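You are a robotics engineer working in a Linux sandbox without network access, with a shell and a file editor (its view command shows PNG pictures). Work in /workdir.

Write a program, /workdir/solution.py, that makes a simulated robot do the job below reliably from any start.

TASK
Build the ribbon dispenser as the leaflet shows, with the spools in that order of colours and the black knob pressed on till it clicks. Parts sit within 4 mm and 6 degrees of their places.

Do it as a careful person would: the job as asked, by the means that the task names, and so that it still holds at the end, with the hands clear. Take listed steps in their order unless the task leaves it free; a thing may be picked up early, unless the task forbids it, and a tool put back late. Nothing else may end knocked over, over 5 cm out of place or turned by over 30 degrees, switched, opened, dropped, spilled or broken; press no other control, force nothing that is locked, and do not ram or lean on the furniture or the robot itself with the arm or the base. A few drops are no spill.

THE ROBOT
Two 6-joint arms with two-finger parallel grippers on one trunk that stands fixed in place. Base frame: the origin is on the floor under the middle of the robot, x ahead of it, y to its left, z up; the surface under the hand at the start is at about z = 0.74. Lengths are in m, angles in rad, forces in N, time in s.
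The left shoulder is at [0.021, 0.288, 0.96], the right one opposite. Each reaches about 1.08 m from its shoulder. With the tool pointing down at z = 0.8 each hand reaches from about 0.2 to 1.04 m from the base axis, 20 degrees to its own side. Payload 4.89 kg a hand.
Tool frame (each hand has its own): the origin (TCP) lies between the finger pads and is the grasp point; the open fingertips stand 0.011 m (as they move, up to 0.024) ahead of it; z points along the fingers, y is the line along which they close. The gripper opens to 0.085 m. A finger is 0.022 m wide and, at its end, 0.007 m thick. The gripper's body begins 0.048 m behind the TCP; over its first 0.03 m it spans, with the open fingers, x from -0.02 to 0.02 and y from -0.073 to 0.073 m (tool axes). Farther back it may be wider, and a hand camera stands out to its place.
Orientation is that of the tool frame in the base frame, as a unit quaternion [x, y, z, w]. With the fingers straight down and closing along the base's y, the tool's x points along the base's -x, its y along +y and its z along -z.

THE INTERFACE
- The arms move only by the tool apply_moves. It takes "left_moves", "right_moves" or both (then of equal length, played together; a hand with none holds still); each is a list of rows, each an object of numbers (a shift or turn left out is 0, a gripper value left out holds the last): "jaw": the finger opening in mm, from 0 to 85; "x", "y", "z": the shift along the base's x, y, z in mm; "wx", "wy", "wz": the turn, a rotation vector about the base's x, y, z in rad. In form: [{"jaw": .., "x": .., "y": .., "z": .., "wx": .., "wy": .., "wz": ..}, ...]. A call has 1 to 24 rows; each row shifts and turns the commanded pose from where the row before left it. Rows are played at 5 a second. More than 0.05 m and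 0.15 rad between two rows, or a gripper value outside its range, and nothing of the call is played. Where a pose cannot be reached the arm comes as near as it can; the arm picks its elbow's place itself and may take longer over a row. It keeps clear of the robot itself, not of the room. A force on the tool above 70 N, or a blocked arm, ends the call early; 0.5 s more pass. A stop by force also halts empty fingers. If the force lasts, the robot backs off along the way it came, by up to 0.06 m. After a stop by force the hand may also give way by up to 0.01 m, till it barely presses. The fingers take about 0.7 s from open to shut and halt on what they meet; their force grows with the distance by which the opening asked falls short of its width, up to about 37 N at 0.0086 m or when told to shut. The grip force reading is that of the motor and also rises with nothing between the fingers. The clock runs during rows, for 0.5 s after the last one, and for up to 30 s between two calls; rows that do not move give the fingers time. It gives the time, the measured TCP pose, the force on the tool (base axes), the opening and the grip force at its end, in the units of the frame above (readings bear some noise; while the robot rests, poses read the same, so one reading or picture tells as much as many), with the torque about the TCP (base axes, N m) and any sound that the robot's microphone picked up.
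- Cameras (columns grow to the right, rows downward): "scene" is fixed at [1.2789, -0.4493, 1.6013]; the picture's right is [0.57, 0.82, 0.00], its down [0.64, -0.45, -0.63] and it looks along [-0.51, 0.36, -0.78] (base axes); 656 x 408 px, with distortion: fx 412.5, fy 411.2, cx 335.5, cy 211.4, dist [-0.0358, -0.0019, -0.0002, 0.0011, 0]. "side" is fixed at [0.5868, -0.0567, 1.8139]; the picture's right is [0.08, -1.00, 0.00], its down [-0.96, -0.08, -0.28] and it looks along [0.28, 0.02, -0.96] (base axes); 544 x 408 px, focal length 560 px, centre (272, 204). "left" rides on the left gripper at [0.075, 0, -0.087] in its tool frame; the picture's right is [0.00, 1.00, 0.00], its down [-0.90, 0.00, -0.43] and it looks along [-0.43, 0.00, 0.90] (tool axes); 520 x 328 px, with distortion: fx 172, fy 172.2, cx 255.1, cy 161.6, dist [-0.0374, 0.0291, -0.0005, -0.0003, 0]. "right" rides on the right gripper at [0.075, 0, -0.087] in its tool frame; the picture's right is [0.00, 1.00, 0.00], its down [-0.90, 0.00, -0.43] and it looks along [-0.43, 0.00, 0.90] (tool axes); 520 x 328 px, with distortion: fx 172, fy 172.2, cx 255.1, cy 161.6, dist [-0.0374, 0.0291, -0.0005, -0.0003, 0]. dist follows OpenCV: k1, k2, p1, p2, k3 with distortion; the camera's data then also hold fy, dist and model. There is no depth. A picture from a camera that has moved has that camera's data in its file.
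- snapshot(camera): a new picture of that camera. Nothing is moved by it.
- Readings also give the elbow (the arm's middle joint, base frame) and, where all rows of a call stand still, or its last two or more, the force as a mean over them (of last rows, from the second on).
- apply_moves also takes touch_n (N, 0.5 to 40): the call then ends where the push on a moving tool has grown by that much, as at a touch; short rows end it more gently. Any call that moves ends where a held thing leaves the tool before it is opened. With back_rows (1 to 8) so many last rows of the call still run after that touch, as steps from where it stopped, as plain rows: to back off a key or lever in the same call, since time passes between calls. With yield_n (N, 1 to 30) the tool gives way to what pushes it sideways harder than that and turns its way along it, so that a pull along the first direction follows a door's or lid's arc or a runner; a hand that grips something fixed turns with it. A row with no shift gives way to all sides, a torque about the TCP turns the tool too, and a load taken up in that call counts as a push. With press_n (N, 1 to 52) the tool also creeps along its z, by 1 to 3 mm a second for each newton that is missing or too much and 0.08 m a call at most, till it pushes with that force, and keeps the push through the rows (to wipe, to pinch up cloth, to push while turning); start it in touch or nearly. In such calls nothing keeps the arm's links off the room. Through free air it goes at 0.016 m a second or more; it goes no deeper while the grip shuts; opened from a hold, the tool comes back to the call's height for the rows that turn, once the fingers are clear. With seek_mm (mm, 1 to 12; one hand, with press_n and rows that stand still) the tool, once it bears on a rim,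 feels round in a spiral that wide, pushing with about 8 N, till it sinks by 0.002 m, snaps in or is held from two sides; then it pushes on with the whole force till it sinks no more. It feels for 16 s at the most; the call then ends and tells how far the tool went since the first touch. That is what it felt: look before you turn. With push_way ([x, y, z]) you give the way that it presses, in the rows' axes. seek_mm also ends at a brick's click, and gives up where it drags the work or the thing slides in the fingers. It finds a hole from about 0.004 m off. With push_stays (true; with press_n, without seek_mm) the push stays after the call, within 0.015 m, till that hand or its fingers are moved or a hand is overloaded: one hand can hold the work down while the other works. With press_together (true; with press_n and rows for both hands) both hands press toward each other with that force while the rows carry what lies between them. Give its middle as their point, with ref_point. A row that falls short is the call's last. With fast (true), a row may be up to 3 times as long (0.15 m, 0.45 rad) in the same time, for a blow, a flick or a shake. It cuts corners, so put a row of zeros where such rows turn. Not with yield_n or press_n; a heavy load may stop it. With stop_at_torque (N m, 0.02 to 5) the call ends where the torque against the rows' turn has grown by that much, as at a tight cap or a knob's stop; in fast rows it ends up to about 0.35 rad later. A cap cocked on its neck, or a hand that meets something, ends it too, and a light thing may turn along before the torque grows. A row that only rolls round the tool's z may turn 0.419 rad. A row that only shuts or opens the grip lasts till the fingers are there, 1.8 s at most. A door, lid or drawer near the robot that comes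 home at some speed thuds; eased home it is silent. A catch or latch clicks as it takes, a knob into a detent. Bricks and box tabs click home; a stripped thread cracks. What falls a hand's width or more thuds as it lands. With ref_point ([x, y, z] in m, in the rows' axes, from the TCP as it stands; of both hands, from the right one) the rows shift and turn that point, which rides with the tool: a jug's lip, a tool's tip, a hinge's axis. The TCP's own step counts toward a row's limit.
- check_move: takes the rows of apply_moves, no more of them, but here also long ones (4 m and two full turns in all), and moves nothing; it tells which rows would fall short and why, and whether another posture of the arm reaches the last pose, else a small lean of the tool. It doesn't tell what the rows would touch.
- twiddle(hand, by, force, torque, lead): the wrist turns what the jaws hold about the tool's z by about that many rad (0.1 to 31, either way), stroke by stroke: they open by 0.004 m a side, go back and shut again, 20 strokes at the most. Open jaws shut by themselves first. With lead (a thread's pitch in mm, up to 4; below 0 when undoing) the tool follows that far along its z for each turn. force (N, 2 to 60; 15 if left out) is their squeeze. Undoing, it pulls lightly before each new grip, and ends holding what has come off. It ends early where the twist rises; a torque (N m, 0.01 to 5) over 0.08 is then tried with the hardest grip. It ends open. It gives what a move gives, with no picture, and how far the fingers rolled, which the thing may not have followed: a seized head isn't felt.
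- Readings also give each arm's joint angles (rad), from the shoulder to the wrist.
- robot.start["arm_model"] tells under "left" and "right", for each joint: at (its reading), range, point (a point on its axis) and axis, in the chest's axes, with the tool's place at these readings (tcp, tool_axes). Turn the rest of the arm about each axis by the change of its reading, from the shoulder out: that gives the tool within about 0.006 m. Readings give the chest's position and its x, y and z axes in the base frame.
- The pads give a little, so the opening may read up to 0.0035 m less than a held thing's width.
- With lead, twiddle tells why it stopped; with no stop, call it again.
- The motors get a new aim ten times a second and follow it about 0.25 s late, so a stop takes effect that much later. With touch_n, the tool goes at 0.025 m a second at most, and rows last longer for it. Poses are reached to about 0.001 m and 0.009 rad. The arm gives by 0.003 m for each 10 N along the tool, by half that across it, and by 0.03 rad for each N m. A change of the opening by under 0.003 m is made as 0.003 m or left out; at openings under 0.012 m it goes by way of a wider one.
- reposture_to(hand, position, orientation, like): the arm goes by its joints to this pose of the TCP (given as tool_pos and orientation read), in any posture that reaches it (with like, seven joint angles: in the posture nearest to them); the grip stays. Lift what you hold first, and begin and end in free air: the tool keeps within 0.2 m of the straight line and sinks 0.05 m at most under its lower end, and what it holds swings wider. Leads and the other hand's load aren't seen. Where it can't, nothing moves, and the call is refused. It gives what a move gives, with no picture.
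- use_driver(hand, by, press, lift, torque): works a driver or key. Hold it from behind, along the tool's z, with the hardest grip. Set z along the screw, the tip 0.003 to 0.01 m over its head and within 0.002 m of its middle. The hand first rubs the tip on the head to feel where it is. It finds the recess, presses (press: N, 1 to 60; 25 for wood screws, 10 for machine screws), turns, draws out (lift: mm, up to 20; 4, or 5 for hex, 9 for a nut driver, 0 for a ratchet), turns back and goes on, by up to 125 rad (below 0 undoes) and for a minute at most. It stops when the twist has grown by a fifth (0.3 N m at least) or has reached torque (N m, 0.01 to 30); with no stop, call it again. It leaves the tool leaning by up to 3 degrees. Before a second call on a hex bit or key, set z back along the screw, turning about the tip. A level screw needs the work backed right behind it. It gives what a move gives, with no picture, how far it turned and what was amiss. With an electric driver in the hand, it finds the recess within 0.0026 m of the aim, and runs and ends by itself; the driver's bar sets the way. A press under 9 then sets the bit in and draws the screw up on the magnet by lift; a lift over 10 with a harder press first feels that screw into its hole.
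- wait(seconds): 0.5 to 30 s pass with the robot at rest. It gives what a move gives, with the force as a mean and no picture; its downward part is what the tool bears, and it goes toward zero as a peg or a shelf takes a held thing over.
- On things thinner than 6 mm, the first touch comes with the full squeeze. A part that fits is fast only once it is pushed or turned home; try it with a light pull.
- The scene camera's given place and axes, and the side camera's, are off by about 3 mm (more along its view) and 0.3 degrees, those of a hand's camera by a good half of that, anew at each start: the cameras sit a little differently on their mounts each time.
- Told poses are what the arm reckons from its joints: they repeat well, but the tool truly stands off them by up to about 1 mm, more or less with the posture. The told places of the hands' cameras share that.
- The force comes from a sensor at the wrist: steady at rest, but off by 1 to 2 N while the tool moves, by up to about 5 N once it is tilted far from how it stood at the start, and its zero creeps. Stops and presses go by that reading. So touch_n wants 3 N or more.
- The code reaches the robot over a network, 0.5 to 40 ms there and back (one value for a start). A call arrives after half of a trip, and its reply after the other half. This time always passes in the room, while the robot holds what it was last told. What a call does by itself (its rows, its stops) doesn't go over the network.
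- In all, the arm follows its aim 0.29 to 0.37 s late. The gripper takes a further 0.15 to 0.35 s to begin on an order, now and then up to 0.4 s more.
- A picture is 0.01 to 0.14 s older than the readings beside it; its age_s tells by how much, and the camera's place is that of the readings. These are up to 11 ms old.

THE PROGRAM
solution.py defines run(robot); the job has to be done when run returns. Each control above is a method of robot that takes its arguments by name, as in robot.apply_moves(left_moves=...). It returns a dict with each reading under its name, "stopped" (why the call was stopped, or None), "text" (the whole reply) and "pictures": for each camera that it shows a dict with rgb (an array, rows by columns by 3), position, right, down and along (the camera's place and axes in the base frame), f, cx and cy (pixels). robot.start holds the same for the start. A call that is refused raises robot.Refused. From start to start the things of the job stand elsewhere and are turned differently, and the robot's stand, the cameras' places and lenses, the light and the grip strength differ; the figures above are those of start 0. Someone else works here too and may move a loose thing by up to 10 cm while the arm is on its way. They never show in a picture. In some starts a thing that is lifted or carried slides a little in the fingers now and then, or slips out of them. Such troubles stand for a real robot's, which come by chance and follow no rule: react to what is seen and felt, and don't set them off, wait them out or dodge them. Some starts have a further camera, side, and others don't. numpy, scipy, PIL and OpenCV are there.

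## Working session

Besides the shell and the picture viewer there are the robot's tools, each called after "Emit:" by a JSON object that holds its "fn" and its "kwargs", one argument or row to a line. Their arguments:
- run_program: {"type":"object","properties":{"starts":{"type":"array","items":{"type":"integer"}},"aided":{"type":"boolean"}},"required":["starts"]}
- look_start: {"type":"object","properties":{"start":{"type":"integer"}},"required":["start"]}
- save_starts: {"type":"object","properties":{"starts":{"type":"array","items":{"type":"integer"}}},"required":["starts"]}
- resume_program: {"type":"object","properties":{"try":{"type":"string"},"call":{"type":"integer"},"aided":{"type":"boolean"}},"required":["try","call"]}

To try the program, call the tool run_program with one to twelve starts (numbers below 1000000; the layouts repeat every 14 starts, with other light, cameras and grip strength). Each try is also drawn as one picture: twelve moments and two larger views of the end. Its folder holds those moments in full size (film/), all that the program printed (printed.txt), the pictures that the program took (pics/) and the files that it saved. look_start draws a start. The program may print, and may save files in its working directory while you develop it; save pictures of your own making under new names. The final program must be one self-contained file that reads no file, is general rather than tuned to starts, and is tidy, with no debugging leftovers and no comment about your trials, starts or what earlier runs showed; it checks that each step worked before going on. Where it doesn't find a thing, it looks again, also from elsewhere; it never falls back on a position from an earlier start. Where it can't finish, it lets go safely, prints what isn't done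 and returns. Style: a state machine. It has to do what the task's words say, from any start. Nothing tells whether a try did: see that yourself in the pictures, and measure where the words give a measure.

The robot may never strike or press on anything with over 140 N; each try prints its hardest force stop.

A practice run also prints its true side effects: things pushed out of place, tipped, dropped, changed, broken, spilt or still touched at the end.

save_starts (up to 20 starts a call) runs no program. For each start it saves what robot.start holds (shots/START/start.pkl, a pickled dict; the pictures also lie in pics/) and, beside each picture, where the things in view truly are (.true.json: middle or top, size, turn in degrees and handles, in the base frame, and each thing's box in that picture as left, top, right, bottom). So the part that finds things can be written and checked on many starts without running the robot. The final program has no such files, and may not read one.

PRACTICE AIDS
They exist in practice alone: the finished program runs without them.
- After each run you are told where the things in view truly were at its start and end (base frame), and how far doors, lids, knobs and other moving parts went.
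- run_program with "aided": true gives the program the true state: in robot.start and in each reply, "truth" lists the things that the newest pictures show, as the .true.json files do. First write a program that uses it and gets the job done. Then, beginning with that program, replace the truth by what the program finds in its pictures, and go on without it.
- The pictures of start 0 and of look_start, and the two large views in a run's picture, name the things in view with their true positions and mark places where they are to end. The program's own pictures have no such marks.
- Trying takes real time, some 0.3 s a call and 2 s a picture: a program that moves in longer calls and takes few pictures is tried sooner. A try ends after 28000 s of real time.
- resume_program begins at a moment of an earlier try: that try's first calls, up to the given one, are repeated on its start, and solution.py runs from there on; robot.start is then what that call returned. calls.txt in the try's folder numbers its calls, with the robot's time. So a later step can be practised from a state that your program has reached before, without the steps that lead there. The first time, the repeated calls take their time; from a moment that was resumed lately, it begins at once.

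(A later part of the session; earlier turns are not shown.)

```bash
cd /workdir/dev && cat p8_job.py
```

```text
# ---------------------------------------------------------------- motions

class Rig:
    """The robot with its newest reading."""

    def __init__(self, robot):
        self.robot, self.reading, self.sounds = robot, robot.start, ""
        self.hands = left, right = Hand(self, "left"), Hand(self, "right")
        left.other, right.other = right, left

    def call(self, control, **arguments):
        try:
            self.reading = getattr(self.robot, control)(**arguments)
        except self.robot.Refused as refusal:
            raise Trouble("refused: %s" % refusal) from refusal
        self.sounds += "".join(line for line in self.reading["text"].splitlines() if line.startswith("heard"))

    def view(self, hand):
        picture = self.robot.snapshot(camera=hand.name)["pictures"][hand.name]
        return View(picture, hand.mount, [(gripper_shape(round(h.width), h is not hand), h.tool) for h in self.hands])

    def heard_click(self):
        return any(sound in self.sounds for sound in ("snap", "click"))


class Worker:
    """The movements that the job is made of. Each raises Trouble where it does not come off."""

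    def __init__(self, robot):
        self.rig = Rig(robot)
        self.left, self.right = self.hands = self.rig.hands
        self.scene = Scene(self.hands)
        self.plan, self.base = Planner(self.scene), self.scene.base

    # ------------------------------------------------------------ getting about and looking

    def travel(self, hand, goal, jaw=None, height=135):
        """Up, across above everything on the table, and down."""
        way = []
        if np.greater(gap(hand.aim, goal), (25, 0.3)).any():
            way = self.plan.way_out(hand, hand.aim, height) + self.plan.way_out(hand, goal, height)[::-1]
        hand.go(*way, goal, step=30 if hand.held else 45, jaw=jaw)

    def park(self, hand):
        goal = pose((410, 390 * hand.side, TABLE + 260), DOWN)
        if gap(hand.aim, goal)[0] > 5:
            self.travel(hand, goal)

    def look_from(self, hand, tools):
        self.park(hand.other)
        views = []
        for tool in tools:
            self.travel(hand, tool, jaw=85, height=105)
            views.append(self.rig.view(hand))
        return views

    def look_around(self, target, wanted):
        """Views of the target from several sides, by the hand that is better placed for it."""
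        nearer = self.left if target[1] > self.base.pose[1, 3] + 20 else self.right
        hand, tools = max(((hand, self.plan.look_poses(hand, target, wanted)) for hand in (nearer, nearer.other)),
                          key=lambda option: len(option[1]))
        return self.look_from(hand, tools)

    def both_views(self, hand):
        return self.scene.align(self.rig.view(hand), self.rig.view(hand.other))

    # ------------------------------------------------------------ taking hold and letting go

    def stays(self, part, views, reaches):
        """Measures the part on the way to it, and tells whether it lies as planned for."""
        slack = (6, 6, 3, .003, .003, .1) if part is self.base else (4, 4, 0.3, .03, .03, .1)
        shape, others = self.scene.model(part)
        fit = Fit(shape, part.pose, views, slack, reaches, others)
        note(part.name, fit, views[-1], part.pose)
        if fit.last_share < 0.4:
            raise Trouble("the %s is not where it was" % part.name)
        moved, part.pose = gap(fit.pose, part.pose), fit.pose
        return np.less(moved, (6, 0.12)).all()

    def pick(self, part, routes):
        """Looks from above and from close by, and closes a hand on the part."""
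        for _ in range(3):
            part.pose = part.squared(part.pose)
            choice = self.plan.choose(part, part.pose, routes)
            if not choice:
                raise Trouble("no way to take the " + part.name)
            route, hand, grasp, tool = choice
            note("choose", route, hand.name)
            self.park(hand.other)
            self.travel(hand, hover(part.pose @ tool), jaw=85)
            views = [self.rig.view(hand)]
            if self.stays(part, views, (5, 3, 2, 1.5)):
                hand.go(backed(part.pose @ tool, 32), jaw=grasp.opening)
                if self.stays(part, views + [self.rig.view(hand)], (3, 2, 1.5)):
                    self.close_on(hand, part, grasp, tool, 7)
                    return route, hand, grasp, tool
        raise Trouble("the pictures of the %s disagree" % part.name)

    def close_on(self, hand, part, grasp, tool, short=0):
        """Advances along the fingers and shuts them; they may stop that much short, on what the part lies on."""
        goal = part.pose @ tool
        part.misses.append(goal)
        hand.go(backed(goal, 30))
        hand.settle(backed(goal, 30), within=1.0)
        if hand.go(shifted(hand.aim, 30 * goal[:3, 2]), step=5, touch=6):
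            if gap(hand.tool, goal)[0] > short:
                raise Trouble("the fingers met something on their way round the " + part.name)
            hand.go(backed(hand.aim, 0.5 + tip_ahead(grasp.width) - tip_ahead(grasp.opening)))
        off = inv(goal) @ hand.tool
        hand.jaw(0)
        note("closed %s %.1f" % (part.name, hand.width), hand.force, off[:3, 3], "lean %.0f" % lean_of(goal))
        if not grasp.width - 4 < hand.width < grasp.width + 2:
            hand.jaw(max(grasp.opening, min(hand.width + 8, 85)))
            raise Trouble("the fingers did not close on the " + part.name)
        part.misses.pop()
        hand.held, hand.grip = part, inv(tool @ pose(off[:3, 3] * [1, 0, 1], turn(turn_of(off) * Y)))

    def withdraw(self, hand):
        """Lifts the held part clear, or draws it back along the spindle's line."""
        part = hand.held
        part.pose = hand.tool @ hand.grip
        if self.scene.threaded(part):
            along, shift = self.base.pose[:3, 0], self.scene.off_seat(part)[0]
            hand.go(shifted(hand.aim, self.plan.way_in(part) - shift[0] * along), step=5)
        else:
            hand.go(shifted(hand.aim, 18 * Z), step=8)

    def release(self, hand, wider=12):
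        hand.held.pose = hand.held.last_pose = hand.tool @ hand.grip
        hand.held = None
        hand.jaw(min(hand.width + wider, 85))
        hand.go(backed(hand.aim, 45), step=20)

    def pass_on(self, giver, grasp, tool, meeting):
        part, taker = giver.held, giver.other
        self.travel(giver, meeting @ inv(giver.grip))
        self.travel(taker, backed(meeting @ tool, 60), jaw=grasp.opening)
        self.scene.track_held(giver, [self.rig.view(taker), self.rig.view(giver)])
        part.pose = giver.tool @ giver.grip
        self.close_on(taker, part, grasp, tool)
        self.release(giver)

    def put_down(self, hand):
        part, rest = hand.held, self.plan.rest_for(hand)
        if rest is not None:
            self.travel(hand, shifted(rest @ inv(hand.grip), 25 * Z))
        hand.go(shifted(hand.aim, (TABLE - 8 - part.shape.lowest(hand.aim @ hand.grip)) * Z), step=3, touch=4)
        hand.go(shifted(hand.aim, (-1.2 if hand.force[2] < 8 else 0) * Z))
        self.release(hand)

    def let_go(self):
        """Frees both hands: loose parts are laid down, all else is just released."""
        for hand in sorted(self.hands, key=lambda hand: hand.held is not None and not hand.held.fitted):
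            if hand.slipped:
                part, hand.held, hand.slipped = hand.held, None, False
                part.pose, part.last_pose, part.fitted = None, hand.tool @ hand.grip, False
            if hand.held is None:
                if hand.tool[2, 3] < TABLE + 120:
                    hand.go(backed(hand.aim, 40), step=15)
            elif hand.held is self.base or hand.held.fitted:
                self.release(hand)
            else:
                self.withdraw(hand)
                self.put_down(hand)
            self.park(hand)

    # ------------------------------------------------------------ fitting

    def line_up(self, hand, point, azimuth, bias=np.zeros(3)):
        """Brings the held part before its seat, and the other hand to where it sees this point of the base."""
        seat, way = self.plan.seat(hand), self.plan.way_in(hand.held)
        self.travel(hand, shifted(seat, way + bias), height=150)
        busy = [shifted(seat, share * way) for share in (0, 0.5, 1)] + [backed(seat, 45)]
        self.travel(hand.other, self.plan.watch_pose(hand.other, point, azimuth, busy), jaw=85)

    def aim_at(self, hand, offset, lead, axes, within=0.3):
        """Measures base and held part, and sets the part off its seat by the offset, its leading point most exactly."""
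        self.scene.track_held(hand, self.both_views(hand))
        seat = self.plan.seat(hand, like=hand.aim)
        hand.go(shifted(seat, offset))
        hand.settle(shifted(seat, offset), carry(hand.grip, lead), axes, within)
        return seat

    def push_home(self, hand, seat, way, forces):
        """Advances to the seat, feeling for the opening if it meets a rim, and tells whether it got there."""
        def short():
            return (seat[:3, 3] - hand.tool[:3, 3]) @ way
        for force in forces:
            before = short()
            hand.go(shifted(hand.aim, (before + 2 + 0.35 * force) * way), step=3 if before < 40 else 5, touch=force)
            note("push", force, "%.1f" % short(), hand.tool[:3, 3] - seat[:3, 3], hand.force)
            if short() > 3 and before - short() < 1.5:
                hand.play([{}] * 3, press_n=force, push_way=list(way), seek_mm=3)
                note("seek", "%.1f" % short(), hand.tool[:3, 3] - seat[:3, 3], hand.force)
            if short() < 3:
                return True
        return False

    def lower_in(self, hand):
        """Lowers a cheek, a spool or the bar into its seat; the outer spools first keep off the cheeks."""
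        part, way, middle = hand.held, self.plan.way_in(hand.held), np.zeros(3)
        over_rim = {"cheek": 18, "spool": 15, "bar": 20}[part.kind] * Z
        bias = -1.8 * (part.kind == "spool") * np.trunc(part.seat[0, 3] / (1.9 * PITCH)) * self.base.pose[:3, 0]
        self.line_up(hand, part.seat[:3, 3] + 20 * Z, 70 if part.kind == "cheek" else 45, bias)
        self.aim_at(hand, way + bias, middle, (1, 1, 1), 0.7)
        if hand.go(shifted(hand.aim, over_rim - way), step=5, touch=6):
            return False
        seat = self.aim_at(hand, over_rim, middle, (1, 1, 0.25))
        note("over", (hand.tool @ hand.grip - seat @ hand.grip)[:3, 3], turn_of(hand.tool @ inv(seat)) * 1e3)
        if not self.push_home(hand, seat, -Z, (8, 10, 12)):
            return False
        self.release(hand, 10)
        return True

    def back_up(self, hand, point, width):
        """Sets the sides of the upright fingers against the dispenser's end, their tips at this point of the base."""
        away = -hand.side * self.base.pose[:3, 0]
        stop = pinch(carry(self.base.pose, point) + 16 * away, -Z, self.base.pose[:3, 1], width)
        self.travel(hand, backed(stop, 45), jaw=width)
        if hand.go(stop, step=5, touch=6):
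            raise Trouble("the %s hand met something beside the dispenser" % hand.name)
        hand.go(shifted(hand.aim, -5 * away), step=2)

    def back_off(self, hand):
        aside = shifted(hand.aim, -8 * hand.side * self.base.pose[:3, 0])
        hand.go(aside, shifted(aside, 50 * Z), step=15)

    def thread_spindle(self, hand):
        """Slides the spindle in from the right, lets it settle in the bores and pushes it home by its end.
        The left hand's fingers back the base."""
        self.line_up(hand, AXLE + 125 * X, 10)
        for _ in range(2):
            seat = self.aim_at(hand, 172 * self.base.pose[:3, 0] + 0.4 * Z, -90 * Z, (1, 0, 1))
        spindle, along = hand.held, self.base.pose[:3, 0]
        self.back_up(hand.other, (-PLATE[0] - 1.2, AXLE[1], 9 - PLATE[2]), 50)
        threaded = self.push_home(hand, shifted(seat, LAST_PUSH * along), -along, (6, 8, 8))
        if threaded:
            self.release(hand)
            out = self.scene.off_seat(spindle)[0][0]
            self.back_up(hand, AXLE + (90 + out, 0, -7), 0)
            home = shifted(hand.aim, -out * along)
            self.push_home(hand, home, -along, (6, 8, 8))
            spindle.pose = self.base.pose @ shifted(spindle.seat, max((hand.tool - home)[:3, 3] @ along, 0) * X)
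            self.back_off(hand)
        self.back_off(hand.other)
        if threaded and self.scene.off_seat(spindle)[0][0] > 3:
            raise Trouble("the spindle sticks part way in")
        return threaded

    def press_knob(self, hand):
        """Presses the knob on from the left till it clicks, while the right hand's fingers back the spindle's head."""
        self.park(hand.other)
        self.line_up(hand, AXLE - 70 * X, 30)
        for _ in range(2):
            seat = self.aim_at(hand, -18 * self.base.pose[:3, 0], -10 * Z, (1, 0, 1))
        along = self.base.pose[:3, 0]
        self.back_up(hand.other, AXLE + (90, 0, -7), 0)
        self.rig.sounds = ""
        hand.go(shifted(hand.aim, 20 * along), step=2, touch=8)
        for _ in range(18):
            note("press", hand.tool[:3, 3] - seat[:3, 3], hand.force, hand.other.force, self.rig.sounds)
            if self.rig.heard_click() or -hand.force @ along > 42:
                break
            hand.go(shifted(hand.aim, 1.5 * along))
        hand.go(shifted(hand.aim, min((seat - hand.aim)[:3, 3] @ along, 0) * along), step=2)
        self.scene.clicked = hand.held.fitted = self.rig.heard_click()
        self.back_off(hand.other)
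        if self.scene.clicked:
            self.release(hand)
        return self.scene.clicked


# ---------------------------------------------------------------- the state machine

State = Enum("State", "START NEXT SURVEY SET_BASE CALIBRATE READ_LEAFLET INSPECT TAKE HAND_OVER LAY_DOWN FIT CHECK "
                      "AUDIT RECOVER FINISH DONE")

# Where the hands look over the table from: x, distance from the wall, z and lean.
SURVEY_POSES = {"left": ((740, 960, 960, 2), (880, 880, 940, 10), (750, 710, 960, 5)),
                "right": ((740, 200, 960, 2), (900, 200, 940, 12), (860, 470, 930, 25), (740, 440, 960, 2))}


class Job(Worker):
    """Each state is a method that returns the next state. Trouble leads to RECOVER, and from there to a new SURVEY."""

    def __init__(self, robot):
        super().__init__(robot)
        self.part = self.base     # what is being worked on
        self.hand = None          # the hand that holds it, and
        self.taken = None         # the grasp and tool pose with which it was taken
        self.calibrated = False
        self.visits = Counter()
        self.trouble = None

    def run(self):
        state = State.START
        while state is not State.DONE:
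            self.visits[self.part, state] += 1
            if self.visits[self.part, state] > (40 if state is State.NEXT else 9):
                state = State.FINISH
            note("==", state.name, self.part.name)
            try:
                state = getattr(self, state.name.lower())()
            except Trouble as trouble:
                note("TROUBLE", trouble)
                self.trouble, state = trouble, State.RECOVER

    def start(self):
        self.right.wall = table_end(self.rig.view(self.right))
        note("wall", self.right.wall)
        return State.SURVEY

    def next(self):
        scene = self.scene
        if self.base.pose is None:
            return State.SURVEY
        if not self.plan.base_is_set() and not any(spool.fitted for spool in scene.spools):
            return State.SET_BASE
        if not self.calibrated:
            return State.CALIBRATE
        if scene.spools[0].colour is None:
            return State.READ_LEAFLET
        if not scene.to_do():
            return State.FINISH
        self.part = scene.to_do()[0]
        return State.SURVEY if self.part.pose is None and self.part.last_pose is None else State.INSPECT

    def survey(self):
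        """Looks over the whole table, each time from other places, and finds what is lost."""
        scene, views, again = self.scene, [], self.visits[self.part, State.SURVEY] - 1
        shift, swing = (((0, 0, 0), 0), ((0, 70, -20), -35), ((-20, 20, -20), 35), ((-50, 110, 0), 0))[again % 4]
        for hand in self.hands:
            tools = [pose(np.add((x, self.right.wall + y, z), shift), leaned(swing, lean))
                     for x, y, z, lean in SURVEY_POSES[hand.name]]
            own = self.look_from(hand, [T for T in tools if hand.reaches(T) and room(T, 85, scene.others()) > 18])
            views += own
        if not self.calibrated:
            scene.find([self.base, scene.leaflet], own)
        wanted = [thing for thing in (self.base, scene.leaflet) if thing.pose is None or (self.calibrated and thing is self.base)]
        scene.find(wanted + scene.to_do() * (scene.spools[0].colour is not None), views)
        for thing in (self.base, scene.leaflet):
            if thing.pose is None:
                raise Trouble("the %s is not to be seen" % thing.name)
        scene.chart(views)
        return State.AUDIT if scene.fitted() and self.part.pose is not None else State.NEXT

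    def set_base(self):
        path = self.plan.base_path()
        hand = self.pick(self.base, self.plan.base_routes(path))[1]
        tools = [T @ inv(hand.grip) for T in path]
        hand.go(*[shifted(T, (hand.aim[2, 3] - T[2, 3]) * Z) for T in tools], step=12)
        self.release(hand)
        return State.NEXT

    def calibrate(self):
        """Finds how each hand's camera sits on its mount, from five views of the base."""
        for hand in self.hands:
            wanted = zip(hand.side * np.array([77, 32, -18, -58, -98]), (0, 28, 0, 25, 0))
            views = self.look_from(hand, self.plan.look_poses(hand, self.base.pose[:3, 3], wanted))
            if len(views) < 4:
                raise Trouble("the %s hand cannot look round the base" % hand.name)
            fit = Fit(self.base.shape, self.base.pose, views, (6, 6, 3, .002, .002, .05), (6, 4, 3, 2, 1.5, 1.5),
                      self.scene.others(self.base), free_mount=True)
            note("calibrate", fit, views[0], self.base.pose, hand.mount[:3, 3], turn_of(hand.mount) * 1e3)
            if fit.weakest < 0.55:
                hand.mount[:] = np.eye(4)
                raise Trouble("the base is not where it was left")
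            self.base.pose = fit.pose
        self.calibrated = True
        return State.NEXT

    def read_leaflet(self):
        leaflet = self.scene.leaflet
        views = self.look_around(carry(leaflet.pose, on_leaflet(152, 75)), ((-15, 35), (15, 35)))
        if not self.scene.confirm([leaflet], views) or leaflet.pose is None:
            raise Trouble("the leaflet is not where it was")
        self.scene.read_order(views)
        return State.NEXT

    def inspect(self):
        """Looks closely at the part, or at where it was last, and at what lies about there."""
        scene, part = self.scene, self.part
        lost, swing = part.pose is None, (0, 25, -25)[(self.visits[part, State.INSPECT] - 1) // 2 % 3]
        target = part.last_pose[:3, 3] * [1, 1, 0] + (TABLE + 20) * Z if lost else carry(part.pose, part.shape.marks.mean(0))
        views = self.look_around(target, ((swing - 55, 12), (swing, 30), (swing + 55, 12)))
        neighbours = [other for other in scene.to_do() if other is not part and other.pose is not None
                      and np.linalg.norm(other.pose[:3, 3] - target) < 110]
        scene.confirm(neighbours, views)
        scene.examine(part, views, target)
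        scene.find([other for other in neighbours if other.pose is None], views)
        if part.pose is not None:
            return State.TAKE if scene.to_do()[:1] == [part] else State.NEXT
        if part.last_pose is not None and np.linalg.norm((part.last_pose[:3, 3] - target)[:2]) > 60:
            return State.INSPECT
        raise Trouble("the %s is not where it was" % part.name)

    def take(self):
        route, self.hand, *self.taken = self.pick(self.part, self.plan.routes(self.part))
        self.withdraw(self.hand)
        return {"fit": State.FIT, "hand over": State.HAND_OVER, "lay down": State.LAY_DOWN}[route]

    def hand_over(self):
        (grasp, tool), giver = self.taken, self.hand
        handover = self.plan.handover(giver, tool, grasp.width, self.plan.fitting_grasps(giver.other, self.part))
        if handover is None:
            raise Trouble("no way to pass the %s on" % self.part.name)
        self.pass_on(giver, *handover)
        self.hand = giver.other
        return State.FIT

    def lay_down(self):
        self.part.times_laid += 1
        self.put_down(self.hand)
        return State.INSPECT

    def fit(self):
        method = {"spindle": self.thread_spindle, "knob": self.press_knob}.get(self.part.kind, self.lower_in)
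        if method(self.hand):
            self.part.fitted = True
            return State.CHECK
        if self.visits[self.part, State.FIT] % 2 == 0:
            raise Trouble("the %s does not go into its place" % self.part.name)
        self.withdraw(self.hand)
        return State.FIT

    def check(self):
        """Sees, with the part let go, that it and all before it sit in their seats."""
        fitted = self.scene.fitted()
        seen = self.scene.confirm(fitted, self.both_views(self.hand))
        settled = fitted == self.scene.fitted() and (self.part in seen or self.scene.captive(self.part))
        return State.NEXT if settled else State.AUDIT

    def audit(self):
        """Looks all round the dispenser, and checks the base and what is fitted to it."""
        views = self.look_around(self.base.pose[:3, 3] + 20 * Z, ((-75, 10), (0, 30), (75, 10)))
        self.scene.confirm([self.base], views)
        if self.base.pose is None:
            raise Trouble("the base is not where it was")
        self.scene.confirm([part for part in self.scene.parts if part.fitted or part.pose is None], views)
        return State.NEXT

    def recover(self):
        self.let_go()
        return State.SURVEY

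    def finish(self):
        for _ in range(3):
            try:
                self.let_go()
                break
            except Trouble as trouble:
                self.trouble = trouble
        to_do = ", ".join(part.name for part in self.scene.to_do())
        print("Not fitted: %s (%s)." % (to_do, self.trouble) if to_do else "The ribbon dispenser is built.")
        return State.DONE


def run(robot):
    Job(robot).run()
```

```bash
cd /workdir/dev && cat p5_find.py p6_scene.py
```

```text
# ---------------------------------------------------------------- finding things

SIGHT_RANGE = 480.0       # farther than this a hand camera shows too little


def looks_like(kind, colour):
    """Which of the colours (as in View.colour) a thing of this kind can have."""
    red, blue, light = np.moveaxis(colour, -1, 0)
    vivid, hue = np.hypot(red, blue), np.degrees(np.arctan2(-blue, red))
    if kind == "table":
        return (vivid < 0.11) & (light > -0.42)
    if kind == "knob":
        return (vivid < 0.22) & (light < -0.3)
    if kind == "spool":
        return (vivid > 0.27) & ((hue < 25) | (hue > 71))
    if kind in ("leaflet", "vivid"):
        return vivid > 0.17
    return (vivid > 0.16) & (hue > 28) & (hue < (100 if kind == "bar" else 78))


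def stances(kind, shape, anyhow):
    """The poses, over the origin, in which a thing may lie: as it rests on a flat top, or else leaning anyhow."""
    def slopes(*degrees):
        return [turn(Y * rad(angle)) @ Z for angle in degrees]
    ups, step, supports = {
        "base": ([Z], 3, (0,)),
        "leaflet": ([Z], 2, (0,)),
        "cheek": ([Z, X, -X, Y, -Y, -Z], 6, (0, BOARD)),
        "spool": (slopes(0, 12, 90), 15, (0, BOARD)),
        "knob": (slopes(0, 20, 90, 180), 20, (0, BOARD)),
        "spindle": (slopes(89), 3, (0, BOARD + 1)),
        "bar": (slopes(90), 3, (0, BOARD, 11))}[kind]
    if anyhow and kind not in ("base", "leaflet"):
        ups, step, supports = {
            "cheek": (spread_directions(110), 12, (0, BOARD, 20)),
            "spool": (slopes(*range(0, 91, 15)), 15, (0, 6, 13, 21, 29, 38, 47, 56, 66)),
            "knob": (slopes(*range(0, 181, 30)), 30, (0, 6, 13, 20, 28)),
            "spindle": (slopes(*range(62, 120, 4)), 4, (0, BOARD, 20, 60)),
            "bar": (slopes(*range(62, 91, 4)), 4, (0, BOARD, 20, 35, 55, 72))}[kind]
    poses = []
    for up in ups:
        upright = frame_zy(up, Y if abs(up[1]) < 0.9 else Z).T
        symmetric = kind in ("spool", "knob") and abs(up[2]) > 0.999
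        for yaw in (0,) if symmetric else range(-130, -49, step) if kind == "leaflet" else range(0, 360, step):
            T = pose(axes=turn(Z * rad(yaw)) @ upright)
            T = shifted(T, -carry(T, shape.marks.mean(0)) * [1, 1, 0] - shape.lowest(T) * Z)
            poses += [shifted(T, (TABLE + support) * Z) for support in supports]
    return np.array(poses)


def likely_places(kind, poses, shape, views, others):
    """The places over which, at the height of some pose, most of the views show the kind's colour."""
    step = 3 if kind in ("knob", "spindle", "bar") else 4
    nearest, farthest = (900, 1300) if kind == "leaflet" else (table_front(views) + 50 * (kind == "base"), 1150)
    places = np.array(list(product(range(nearest, farthest, step), range(-680, 600, step), (0,))), float)
    span, least = {"spool": (46, 0.3), "base": (30, 0.6), "leaflet": (30, 0.3)}.get(kind, (8, 0.7))
    masks = [cv2.blur(looks_like("vivid" if kind == "base" else kind, view.colour).astype(np.float32),
                      (int(span * view.focal[0] / (view.camera[2, 3] - TABLE)) | 1,) * 2) for view in views]
    likely = np.zeros(len(places), bool)
    for height in 8 * np.unique(((poses[:, 2, :3] @ shape.marks.mean(0) + poses[:, 2, 3]) / 8).round()):
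        points, votes = places + height * Z, np.zeros((3, len(places)))
        for view, mask in zip(views, masks):
            looks = view.under(view.clear, points) * (np.linalg.norm(points - view.camera[:3, 3], axis=1) < SIGHT_RANGE)
            vote = looks * np.stack([view.under(mask, points) > least, looks, looks])
            tinted = np.flatnonzero(vote[0])
            vote[:2, tinted[view.hidden(points[tinted], others, 0)]] = 0
            votes += vote
        likely |= (votes[0] > 0.6 * votes[1]) & (votes[2] > (kind != "leaflet"))
    return places[likely]


def evidence(kind, view, others):
    """The view's edge maps, less the edges of known things, and a map of the kind's colour, in one flat array."""
    known = np.zeros(view.rgb.shape[:2], np.uint8)
    for shape, T in others:
        column, row = view.pixels(carry(T, view.visible_edges(shape, T)[0])).round().astype(int).T
        known[row, column] = 1
    known = cv2.dilate(known, cv2.getStructuringElement(cv2.MORPH_ELLIPSE, (5, 5)))
    colour = (3 * looks_like(kind, view.colour) - 2.4) * view.clear
    return np.float32([*np.where(known, np.minimum(view.edges, 0), view.edges), colour]).ravel()


def guesses(kind, shape, views, others, poses, places):
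    """Tries all poses at all places, and yields those in free space that the nearest views favour most."""
    maps, found, told = {view: evidence(kind, view, others) for view in views}, [], []
    for tile in np.unique(places // 40, axis=0):
        spots = places[(places // 40 == tile).all(1)]
        nearest = sorted(views, key=lambda view: np.linalg.norm(view.camera[:3, 3] - spots[0] - TABLE * Z))[:4]
        for batch in np.array_split(poses, 1 + len(poses) // 400):
            scores = sum(template_scores(shape, batch, spots, view, maps[view]) for view in nearest)
            for k in np.argsort(-scores.max(0))[:12]:
                found.append((scores[:, k].max(), shifted(batch[k], spots[scores[:, k].argmax()])))
    for score, T in sorted(found, key=lambda entry: -entry[0]):
        if score > 0 and not any(alike(kind, T, other) for other in told) and not overlaps(shape, T, others):
            told.append(T)
            yield T


def alike(kind, A, B):
    along = A[:3, 2] @ B[:3, 2]
    turned = (gap(A, B)[1] > 0.45 if kind in ("base", "cheek", "leaflet")
              else (abs(along) if kind in ("spool", "bar") else along) < 0.9)
    return gap(A, B)[0] < (25 if kind in ("spindle", "bar", "base", "leaflet") else 10) and not turned


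def template_scores(shape, poses, spots, view, maps):
    """What one view says for each of the poses, shifted to each of the spots (which lie close together)."""
    middle, eye = spots.mean(0), view.camera[:3, 3]
    axes, origins = poses[:, :3, :3], poses[:, :3, 3] + middle
    if not view.inside(view.pixels(origins[:1] + axes[0] @ shape.marks.mean(0)), -30)[0]:
        return np.zeros((len(spots), len(poses)), np.float32)
    aspect = (np.einsum("nij,ni->nj", axes, eye - origins) @ SIGHTS.T).argmax(1)
    points, ways = (local[aspect] @ axes.swapaxes(1, 2) for local in shape.aspects)
    points = np.hstack([points, shape.marks @ axes.swapaxes(1, 2)]) + origins[:, None]
    at = view.pixels(points)
    along = view.pixels(points[:, :ways.shape[1]] + ways) - at[:, :ways.shape[1]]
    layer = np.full(at.shape[:2], 8, np.int32)
    layer[:, :ways.shape[1]] = (np.arctan2(along[..., 1], along[..., 0]) * 8 / np.pi).round() % 8
    linear = np.float32([at + 0.5, view.pixels(points + X) - at, view.pixels(points + Y) - at]).reshape(3, -1, 2)
    offsets = np.float32(np.c_[np.ones(len(spots)), (spots - middle)[:, :2]])
    height, width = view.rgb.shape[:2]
    column, row = (np.clip(offsets @ linear[..., k], 0, size - 1).astype(np.int32) for k, size in enumerate((width, height)))
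    scores = maps.take((layer.ravel() * height + row) * width + column).reshape(len(spots), *layer.shape).sum(2)
    return scores * min(1, 330 / np.linalg.norm(eye - origins[0])) ** 2


def colours_at(points, views, others=()):
    """The colours that the views show at these points."""
    return np.vstack([view.at(view.colour, points)[view.shows(points) & ~view.hidden(points, others)] for view in views])


def tint(kind, colours):
    """About what share of the colours suit the kind."""
    return (looks_like(kind, colours).sum() + 2) / (len(colours) + 2)


class Sighting(Fit):
    """A fit of a thing of some kind near a guess, judged also by its colour."""

    def __init__(self, kind, shape, guess, views, others, reaches):
        views = [view for view in views if gap(view.camera, guess)[0] < SIGHT_RANGE + shape.radius] or views
        slack = (5, 5, 1, .004, .004, .06) if kind in ("base", "leaflet") else (5, 5, 3, .1, .1, .1)
        super().__init__(shape, guess, views, slack, reaches, others)
        colours = colours_at(carry(self.pose, shape.marks), views, others)
        fitting = looks_like(kind, colours)
        self.colour = np.median(colours[fitting, :2], 0) if fitting.any() else None
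        self.tint = tint(kind, colours)
        self.merit = (self.count - 0.4 * self.tried) * self.tint
        share, weakest = (0.4, 0.22) if kind == "leaflet" else (0.5, 0.3)
        self.sound = self.count > 50 and self.share > share and self.weakest > weakest and self.tint > 0.5
        self.sure = self.sound and self.share > 0.66 and self.weakest > 0.55
        self.views=views
        self.middle = carry(self.pose, shape.marks.mean(0))


def search(kind, shape, views, others, count, around=None, radius=25):
    """So many sightings of things of this kind apart from the known others: lying as usual, anywhere in the
    views, or leaning anyhow, within the radius around some points."""
    poses = stances(kind, shape, around is not None)
    places = likely_places(kind, poses, shape, views, others)
    if around is not None:
        places = places[(np.linalg.norm(places[:, None, :2] - np.reshape(around, (-1, 3))[:, :2], axis=2) < radius).any(1)]
    reaches = (3, 2, 1.5) if around is None else (5, 3, 2, 1.5)
    return [Sighting(kind, shape, T, views, others, reaches)
            for T in islice(guesses(kind, shape, views, others, poses, places), count)]


def turned_about(kind, shape, place, views, others):
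    """Sightings of a small round thing at this place, with its axis pointing every way."""
    return [Sighting(kind, shape, pose(place, frame_zy(axis, Y)), views, others, (4, 3, 2, 1.5))
            for axis in spread_directions(40)]


def distinct(shape, sightings, others):
    """The sound sightings that claim no space of a surer one or of a known thing."""
    chosen = []
    for sighting in sorted(sightings, key=lambda sighting: -sighting.merit):
        if sighting.sound and not overlaps(shape, sighting.pose, others + [(shape, s.pose) for s in chosen]):
            chosen.append(sighting)
    return chosen


def overlaps(shape, T, others):
    points = carry(T, shape.marks)
    return any(other.distance(carry(inv(at), points)) < -1 for other, at in others
               if gap(T, at)[0] < shape.radius + other.radius)


def table_front(views):
    """The x up to which the views show the wooden floor instead of the table."""
    def floor_at(x):
        colours = colours_at(np.array([(x, y, TABLE) for y in range(-500, 500, 10)]), views)
        return len(colours) > 20 and looks_like("floor", colours).mean() > 0.6
    return max(filter(floor_at, range(570, 660, 6)), default=570)


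def table_end(view):
    """The y at which the table ends at the wall on the right: the top brightens there, and the floor begins."""
    ys, evidence = np.arange(-800, -480, 2), 0
    for xs, z, aside, channel in ((range(650, 800, 6), TABLE, 0, 2), (range(150, 380, 10), 0, -7, 0)):
        lines = [np.array([(x, y + aside, z) for x in xs], float) for y in ys]
        profile = np.array([np.median(view.at(view.colour, line)[view.shows(line), channel])
                            if view.shows(line).sum() > 2 else np.nan for line in lines])
        evidence = evidence + np.nan_to_num(profile[6:] - profile[:-6]).clip(0, 0.25)
    return float(ys[3 + evidence.argmax()])
# ---------------------------------------------------------------- what is known of the table

class Part:
    """A thing on the table."""

    def __init__(self, name, kind, shape, grasps=(), seat=None):
        self.name, self.kind, self.shape, self.grasps = name, kind, shape, grasps
        self.round = kind in ("spool", "spindle", "knob", "bar")
        self.seat = seat          # its place in the base's frame
        self.pose = None          # None while it is lost
        self.last_pose = None     # where it surely was last
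        self.colour = None
        self.fitted = False
        self.misses = []          # tool poses with which it could not be taken
        self.times_laid = 0       # how often it was laid down for a better grasp

    def squared(self, T):
        """The same pose, but a round part's rolled about its axis so that some grasps come from straight above."""
        return pose(T[:3, 3], frame_zy(T[:3, 2], Z if abs(T[2, 2]) < 0.997 else X)) if self.round else T


class Scene:
    CELL, CORNER = 4, np.array([560, -660, TABLE])

    def __init__(self, hands):
        self.hands = hands
        self.base = Part("base", "base", base_shape(), base_grasps())
        self.leaflet = Part("leaflet", "leaflet", leaflet_shape())
        cheek, spool = (cheek_shape(), cheek_grasps()), (spool_shape(), spool_grasps())
        self.cheeks = [Part(name + " cheek", "cheek", *cheek, pose(MORTISE * [side, 1, 1]))
                       for name, side in (("left", -1), ("right", 1))]
        self.spools = [Part("spool %d" % (k + 1), "spool", *spool, pose(AXLE + (k - 2) * PITCH * X, ALONG_AXLE))
                       for k in range(5)]
        self.spindle = Part("spindle", "spindle", spindle_shape(), spindle_grasps(), pose(AXLE, ALONG_AXLE))
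        self.knob = Part("knob", "knob", knob_shape(), knob_grasps(), pose(AXLE - 87.5 * X, frame_zy(-X, Y)))
        self.bar = Part("guide bar", "bar", bar_shape(), bar_grasps(), pose(NOTCH, ALONG_AXLE))
        self.parts = self.cheeks + self.spools + [self.spindle, self.knob, self.bar]
        self.things = [self.base, self.leaflet] + self.parts
        self.clicked = False
        self.free = None

    def others(self, *but):
        """Shapes and poses of all known things but these."""
        for part in self.parts:
            if part.fitted:
                part.pose = None if self.base.pose is None else self.base.pose @ part.seat
        for hand in self.hands:
            if hand.held:
                hand.held.pose = hand.tool @ hand.grip
        return [(thing.shape, thing.pose) for thing in self.things if thing.pose is not None and thing not in but]

    def to_do(self):
        return [part for part in self.parts if not part.fitted]

    def fitted(self):
        return [part for part in self.parts if part.fitted]

    def assembly(self):
        return self.others(self.leaflet, *self.to_do())

    def model(self, thing):
        """The shape to look for, and the other things; the base goes with its cheeks and spools."""
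        members = tuple(p for p in self.cheeks + self.spools if p.fitted) if thing is self.base else ()
        return joined(thing, members), self.others(thing, *members)

    def off_seat(self, part):
        """The part's shift from its seat in the base's frame, and its turn from it."""
        T = inv(self.base.pose) @ part.pose
        along = T[:3, 2] @ part.seat[:3, 2]
        along = abs(along) if part.kind in ("spool", "bar") else along
        return (T - part.seat)[:3, 3], np.arccos(np.clip(along, -1, 1)) if part.round else gap(T, part.seat)[1]

    def threaded(self, part):
        """Whether the spindle is part way through the cheeks, or the knob on its tip."""
        shift, angle = self.off_seat(part)
        length = {"spindle": 172, "knob": 16}.get(part.kind, 0)
        return abs(shift[0]) < length and np.hypot(*shift[1:]) < 3 + 0.1 * abs(shift[0]) and angle < 0.3

    def place(self, thing, T, sure=False):
        """Notes where a thing was seen, or that it is lost, and whether it sits in its seat."""
        if sure or thing.fitted:
            thing.last_pose = T if sure else thing.pose
        thing.pose, thing.fitted = T, False
        if T is not None and thing.seat is not None and self.base.pose is not None:
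            shift, angle = self.off_seat(thing)
            thing.fitted = np.linalg.norm(shift) < 4 and angle < rad(6) and (thing is not self.knob or self.clicked)

    def captive(self, part):
        """Whether the spindle, or the knob on it, locks the part in its seat."""
        return part.fitted and part is not self.bar and (self.clicked or (self.spindle.fitted and part is not self.spindle))

    # ------------------------------------------------------------ reading the views

    def confirm(self, things, views):
        """Measures those of the things anew that two views show; one that is gone counts as lost."""
        sightings = {}
        for thing in things:
            shape, others = self.model(thing)
            guess = thing.last_pose if thing.pose is None else thing.pose
            twins = [(twin.shape, twin.pose) for twin in self.parts if twin.kind == thing.kind and twin.pose is not None]
            if guess is None or self.captive(thing) or (thing.pose is None and overlaps(shape, guess, twins)):
                continue
            middle = carry(guess, shape.marks.mean(0))
            close = [view for view in views if np.linalg.norm(middle - view.camera[:3, 3]) < 0.85 * SIGHT_RANGE
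                     and len(view.visible_edges(shape, guess, others)[0]) > 40]
            if len(close) > 1:
                seen = sightings[thing] = Sighting(thing.kind, shape, guess, close, others, (4, 3, 2, 1.5))
                note("confirm " + thing.name, seen, close[-1], guess)
                self.place(thing, seen.pose if seen.sound else None, seen.sure)
        return sightings

    def find(self, things, views):
        """Confirms the things, and searches all over the views for the lost ones."""
        self.confirm(things, views)
        for kind in ("base", "leaflet", "spool", "cheek", "spindle", "bar", "knob"):
            lost = [thing for thing in things if thing.kind == kind and thing.pose is None and not thing.fitted]
            if not lost or (kind != "base" and self.base.pose is None):
                continue
            shape, others = self.model(lost[0])
            sightings = search(kind, shape, views, others, 6 + 4 * len(lost))
            good = distinct(shape, sightings, others)
            if len(good) < len(lost) and kind not in ("base", "leaflet"):
                hints = [seen.middle for seen in sightings if seen not in good and seen.tint > 0.4]
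                sightings += search(kind, shape, views, others, 20, hints[:4])
            self.assign(lost, distinct(shape, sightings, others))

    def examine(self, part, views, target):
        """Measures the part in close views of the target; in doubt, searches all round there for it."""
        seen = self.confirm([part], views).get(part)
        if part.fitted or (seen and seen.sure and part is not self.knob):
            return
        self.place(part, None)
        kind, (shape, others) = part.kind, self.model(part)
        sightings = [seen] if seen and seen.sound else []
        sightings += search(kind, shape, views, others, 10)
        if not any(seen.sure for _, seen in self.pairs([part], distinct(shape, sightings, others))):
            sightings += search(kind, shape, views, others, 40, [target], 120)
        if kind == "knob":
            for seen in distinct(shape, sightings, others)[:1]:
                sightings += turned_about(kind, shape, seen.middle, views, others)
        self.assign([part], [seen for seen in distinct(shape, sightings, others) if seen.sure or kind != "cheek"])

    def assign(self, lost, sightings):
        for thing, seen in self.pairs(lost, sightings):
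            note("  found " + thing.name, seen, seen.views[-1])
            self.place(thing, seen.pose, seen.sure)

    def spool_of(self, colour):
        return min(self.spools, key=lambda spool: np.linalg.norm(spool.colour - colour))

    def pairs(self, lost, sightings):
        """Pairs lost things with sightings, spools by colour; a full set also teaches how the real colours look."""
        if lost[0].kind != "spool":
            return list(zip(lost, sightings))
        sightings = [sighting for sighting in sightings if sighting.colour is not None]
        if len(lost) == 5 and len(sightings) >= 5:
            unlike = np.array([[np.linalg.norm(spool.colour - s.colour) for s in sightings[:5]] for spool in lost])
            order = linear_sum_assignment(unlike)[1]
            note("colours", order, unlike[range(5), order] * 100)
            if unlike[range(5), order].max() < 0.6:
                for spool, k in zip(lost, order):
                    spool.colour = sightings[k].colour
        pairs = {self.spool_of(sighting.colour): sighting for sighting in reversed(sightings)}
        return [(spool, pairs[spool]) for spool in lost if spool in pairs]

    def read_order(self, views):
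        """Takes the spools' colours, left to right, from the leaflet's picture of the dispenser from above."""
        bands = [colours_at(carry(self.leaflet.pose, [on_leaflet(152 + 12.2 * k + right, 75 + up)
                                                      for right in (-2, 0, 2) for up in (-6, 0, 6)]), views)
                 for k in range(-2, 3)]
        if min(map(len, bands)) < 5:
            raise Trouble("the leaflet's colours are out of sight")
        colours = [np.median(band[:, :2], 0) for band in bands]
        note("bands", *[c * 100 for c in colours])
        if min(np.linalg.norm(a - b) for a, b in combinations(colours + [np.zeros(2)], 2)) < 0.15:
            raise Trouble("the leaflet's colours cannot be told apart")
        for spool, colour in zip(self.spools, colours):
            spool.colour = colour

    def chart(self, views):
        """Maps how far each spot is from anything but bare table top and the base."""
        spots = self.CORNER + self.CELL * np.array(list(product(range(150), range(300), (0,))))
        bare = np.zeros(len(spots), bool)
        for view in views:
            shown = np.flatnonzero(looks_like("table", view.under(view.colour, spots)) * view.under(view.clear, spots))
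            bare[shown[~view.hidden(spots[shown], self.others(self.base), 0)]] = True
        bare |= (np.abs(carry(inv(self.base.pose), spots)[:, :2]) < PLATE[:2] + 8).all(1)
        bare = cv2.medianBlur(bare.reshape(150, 300).astype(np.uint8), 3)
        self.free = self.CELL * cv2.distanceTransform(np.pad(bare[1:-1, 1:-1], 1), cv2.DIST_L2, 5)

    def clearance(self, points):
        cells = ((points - self.CORNER)[:, :2] / self.CELL).round().astype(int)
        return self.free[tuple(np.clip(cells, 0, np.array(self.free.shape) - 1).T)].min()

    def fit_base(self, view, slack):
        """The base's pose by this view, or None if too little of it is in sight."""
        (shape, others), best = self.model(self.base), None
        for slide in (0, 6, -6, 12, -12):
            fit = Fit(shape, self.base.pose @ pose(slide * X), [view], slack, others=others)
            if not best or fit.weakest > best.weakest + 0.05:
                best = fit
            if best.tried < 150 or best.weakest > 0.6:
                break
        note("base", best, view, self.base.pose)
        return best.pose if best.tried >= 150 and best.weakest > 0.4 else None

    def align(self, own, helper):
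        """Measures the base in a picture from each hand, and makes the helper's agree with the other."""
        seen = self.fit_base(own, (4, 4, 1, .003, .003, .03))
        if seen is None:
            seen = self.fit_base(helper, (4, 4, 0.05, .001, .001, .03))
            if seen is None:
                raise Trouble("the base is not where it was")
            if np.less(gap(seen, self.base.pose), (2, 0.01)).all():
                seen = self.base.pose
        self.base.pose = seen
        again = self.fit_base(helper, (2, 2, 1.5, .003, .003, .005))
        if again is not None:
            helper.told = seen @ inv(again) @ helper.told
        return [own, helper]

    def track_held(self, hand, views):
        """Measures how the part sits between the pads; it may have slid or swung there."""
        part, pivot, best = hand.held, (tip_ahead(hand.width) - 9) * Z, None
        for slide, swing in ((0, 0), (5 * Z, 0), (10 * Z, 0), (0, .2), (0, -.2), (6 * Z, .2), (6 * Z, -.2),
                             (7 * X, 0), (-7 * X, 0)):
            guess = hand.tool @ pose(pivot + slide, turn(Y * swing)) @ pose(-pivot) @ hand.grip
            fit = Fit(part.shape, guess, views, (4, 0.5, 4, .015, .1, .03), others=self.others(part),
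                      axes=hand.tool[:3, :3], pivot=carry(hand.tool, pivot))
            fit.tint = tint(part.kind, colours_at(carry(fit.pose, part.shape.marks), views, self.others(part)))
            fit.merit = fit.share + fit.weakest + fit.tint
            if not best or fit.merit > best.merit + 0.08:
                best = fit
            if best.weakest > 0.7:
                break
        note("held " + part.name, best, views[-1], hand.tool @ hand.grip)
        if best.share < 0.45:
            raise Trouble("the %s is not in the hand as it was taken" % part.name)
        hand.grip = inv(hand.tool) @ best.pose


@lru_cache(None)
def joined(thing, members):
    if not members:
        return thing.shape
    shape = Shape(thing.shape.marks)
    for member, T in [(thing, np.eye(4))] + [(part, part.seat) for part in members]:
        shape.add(member.shape, T)
    return shape
```

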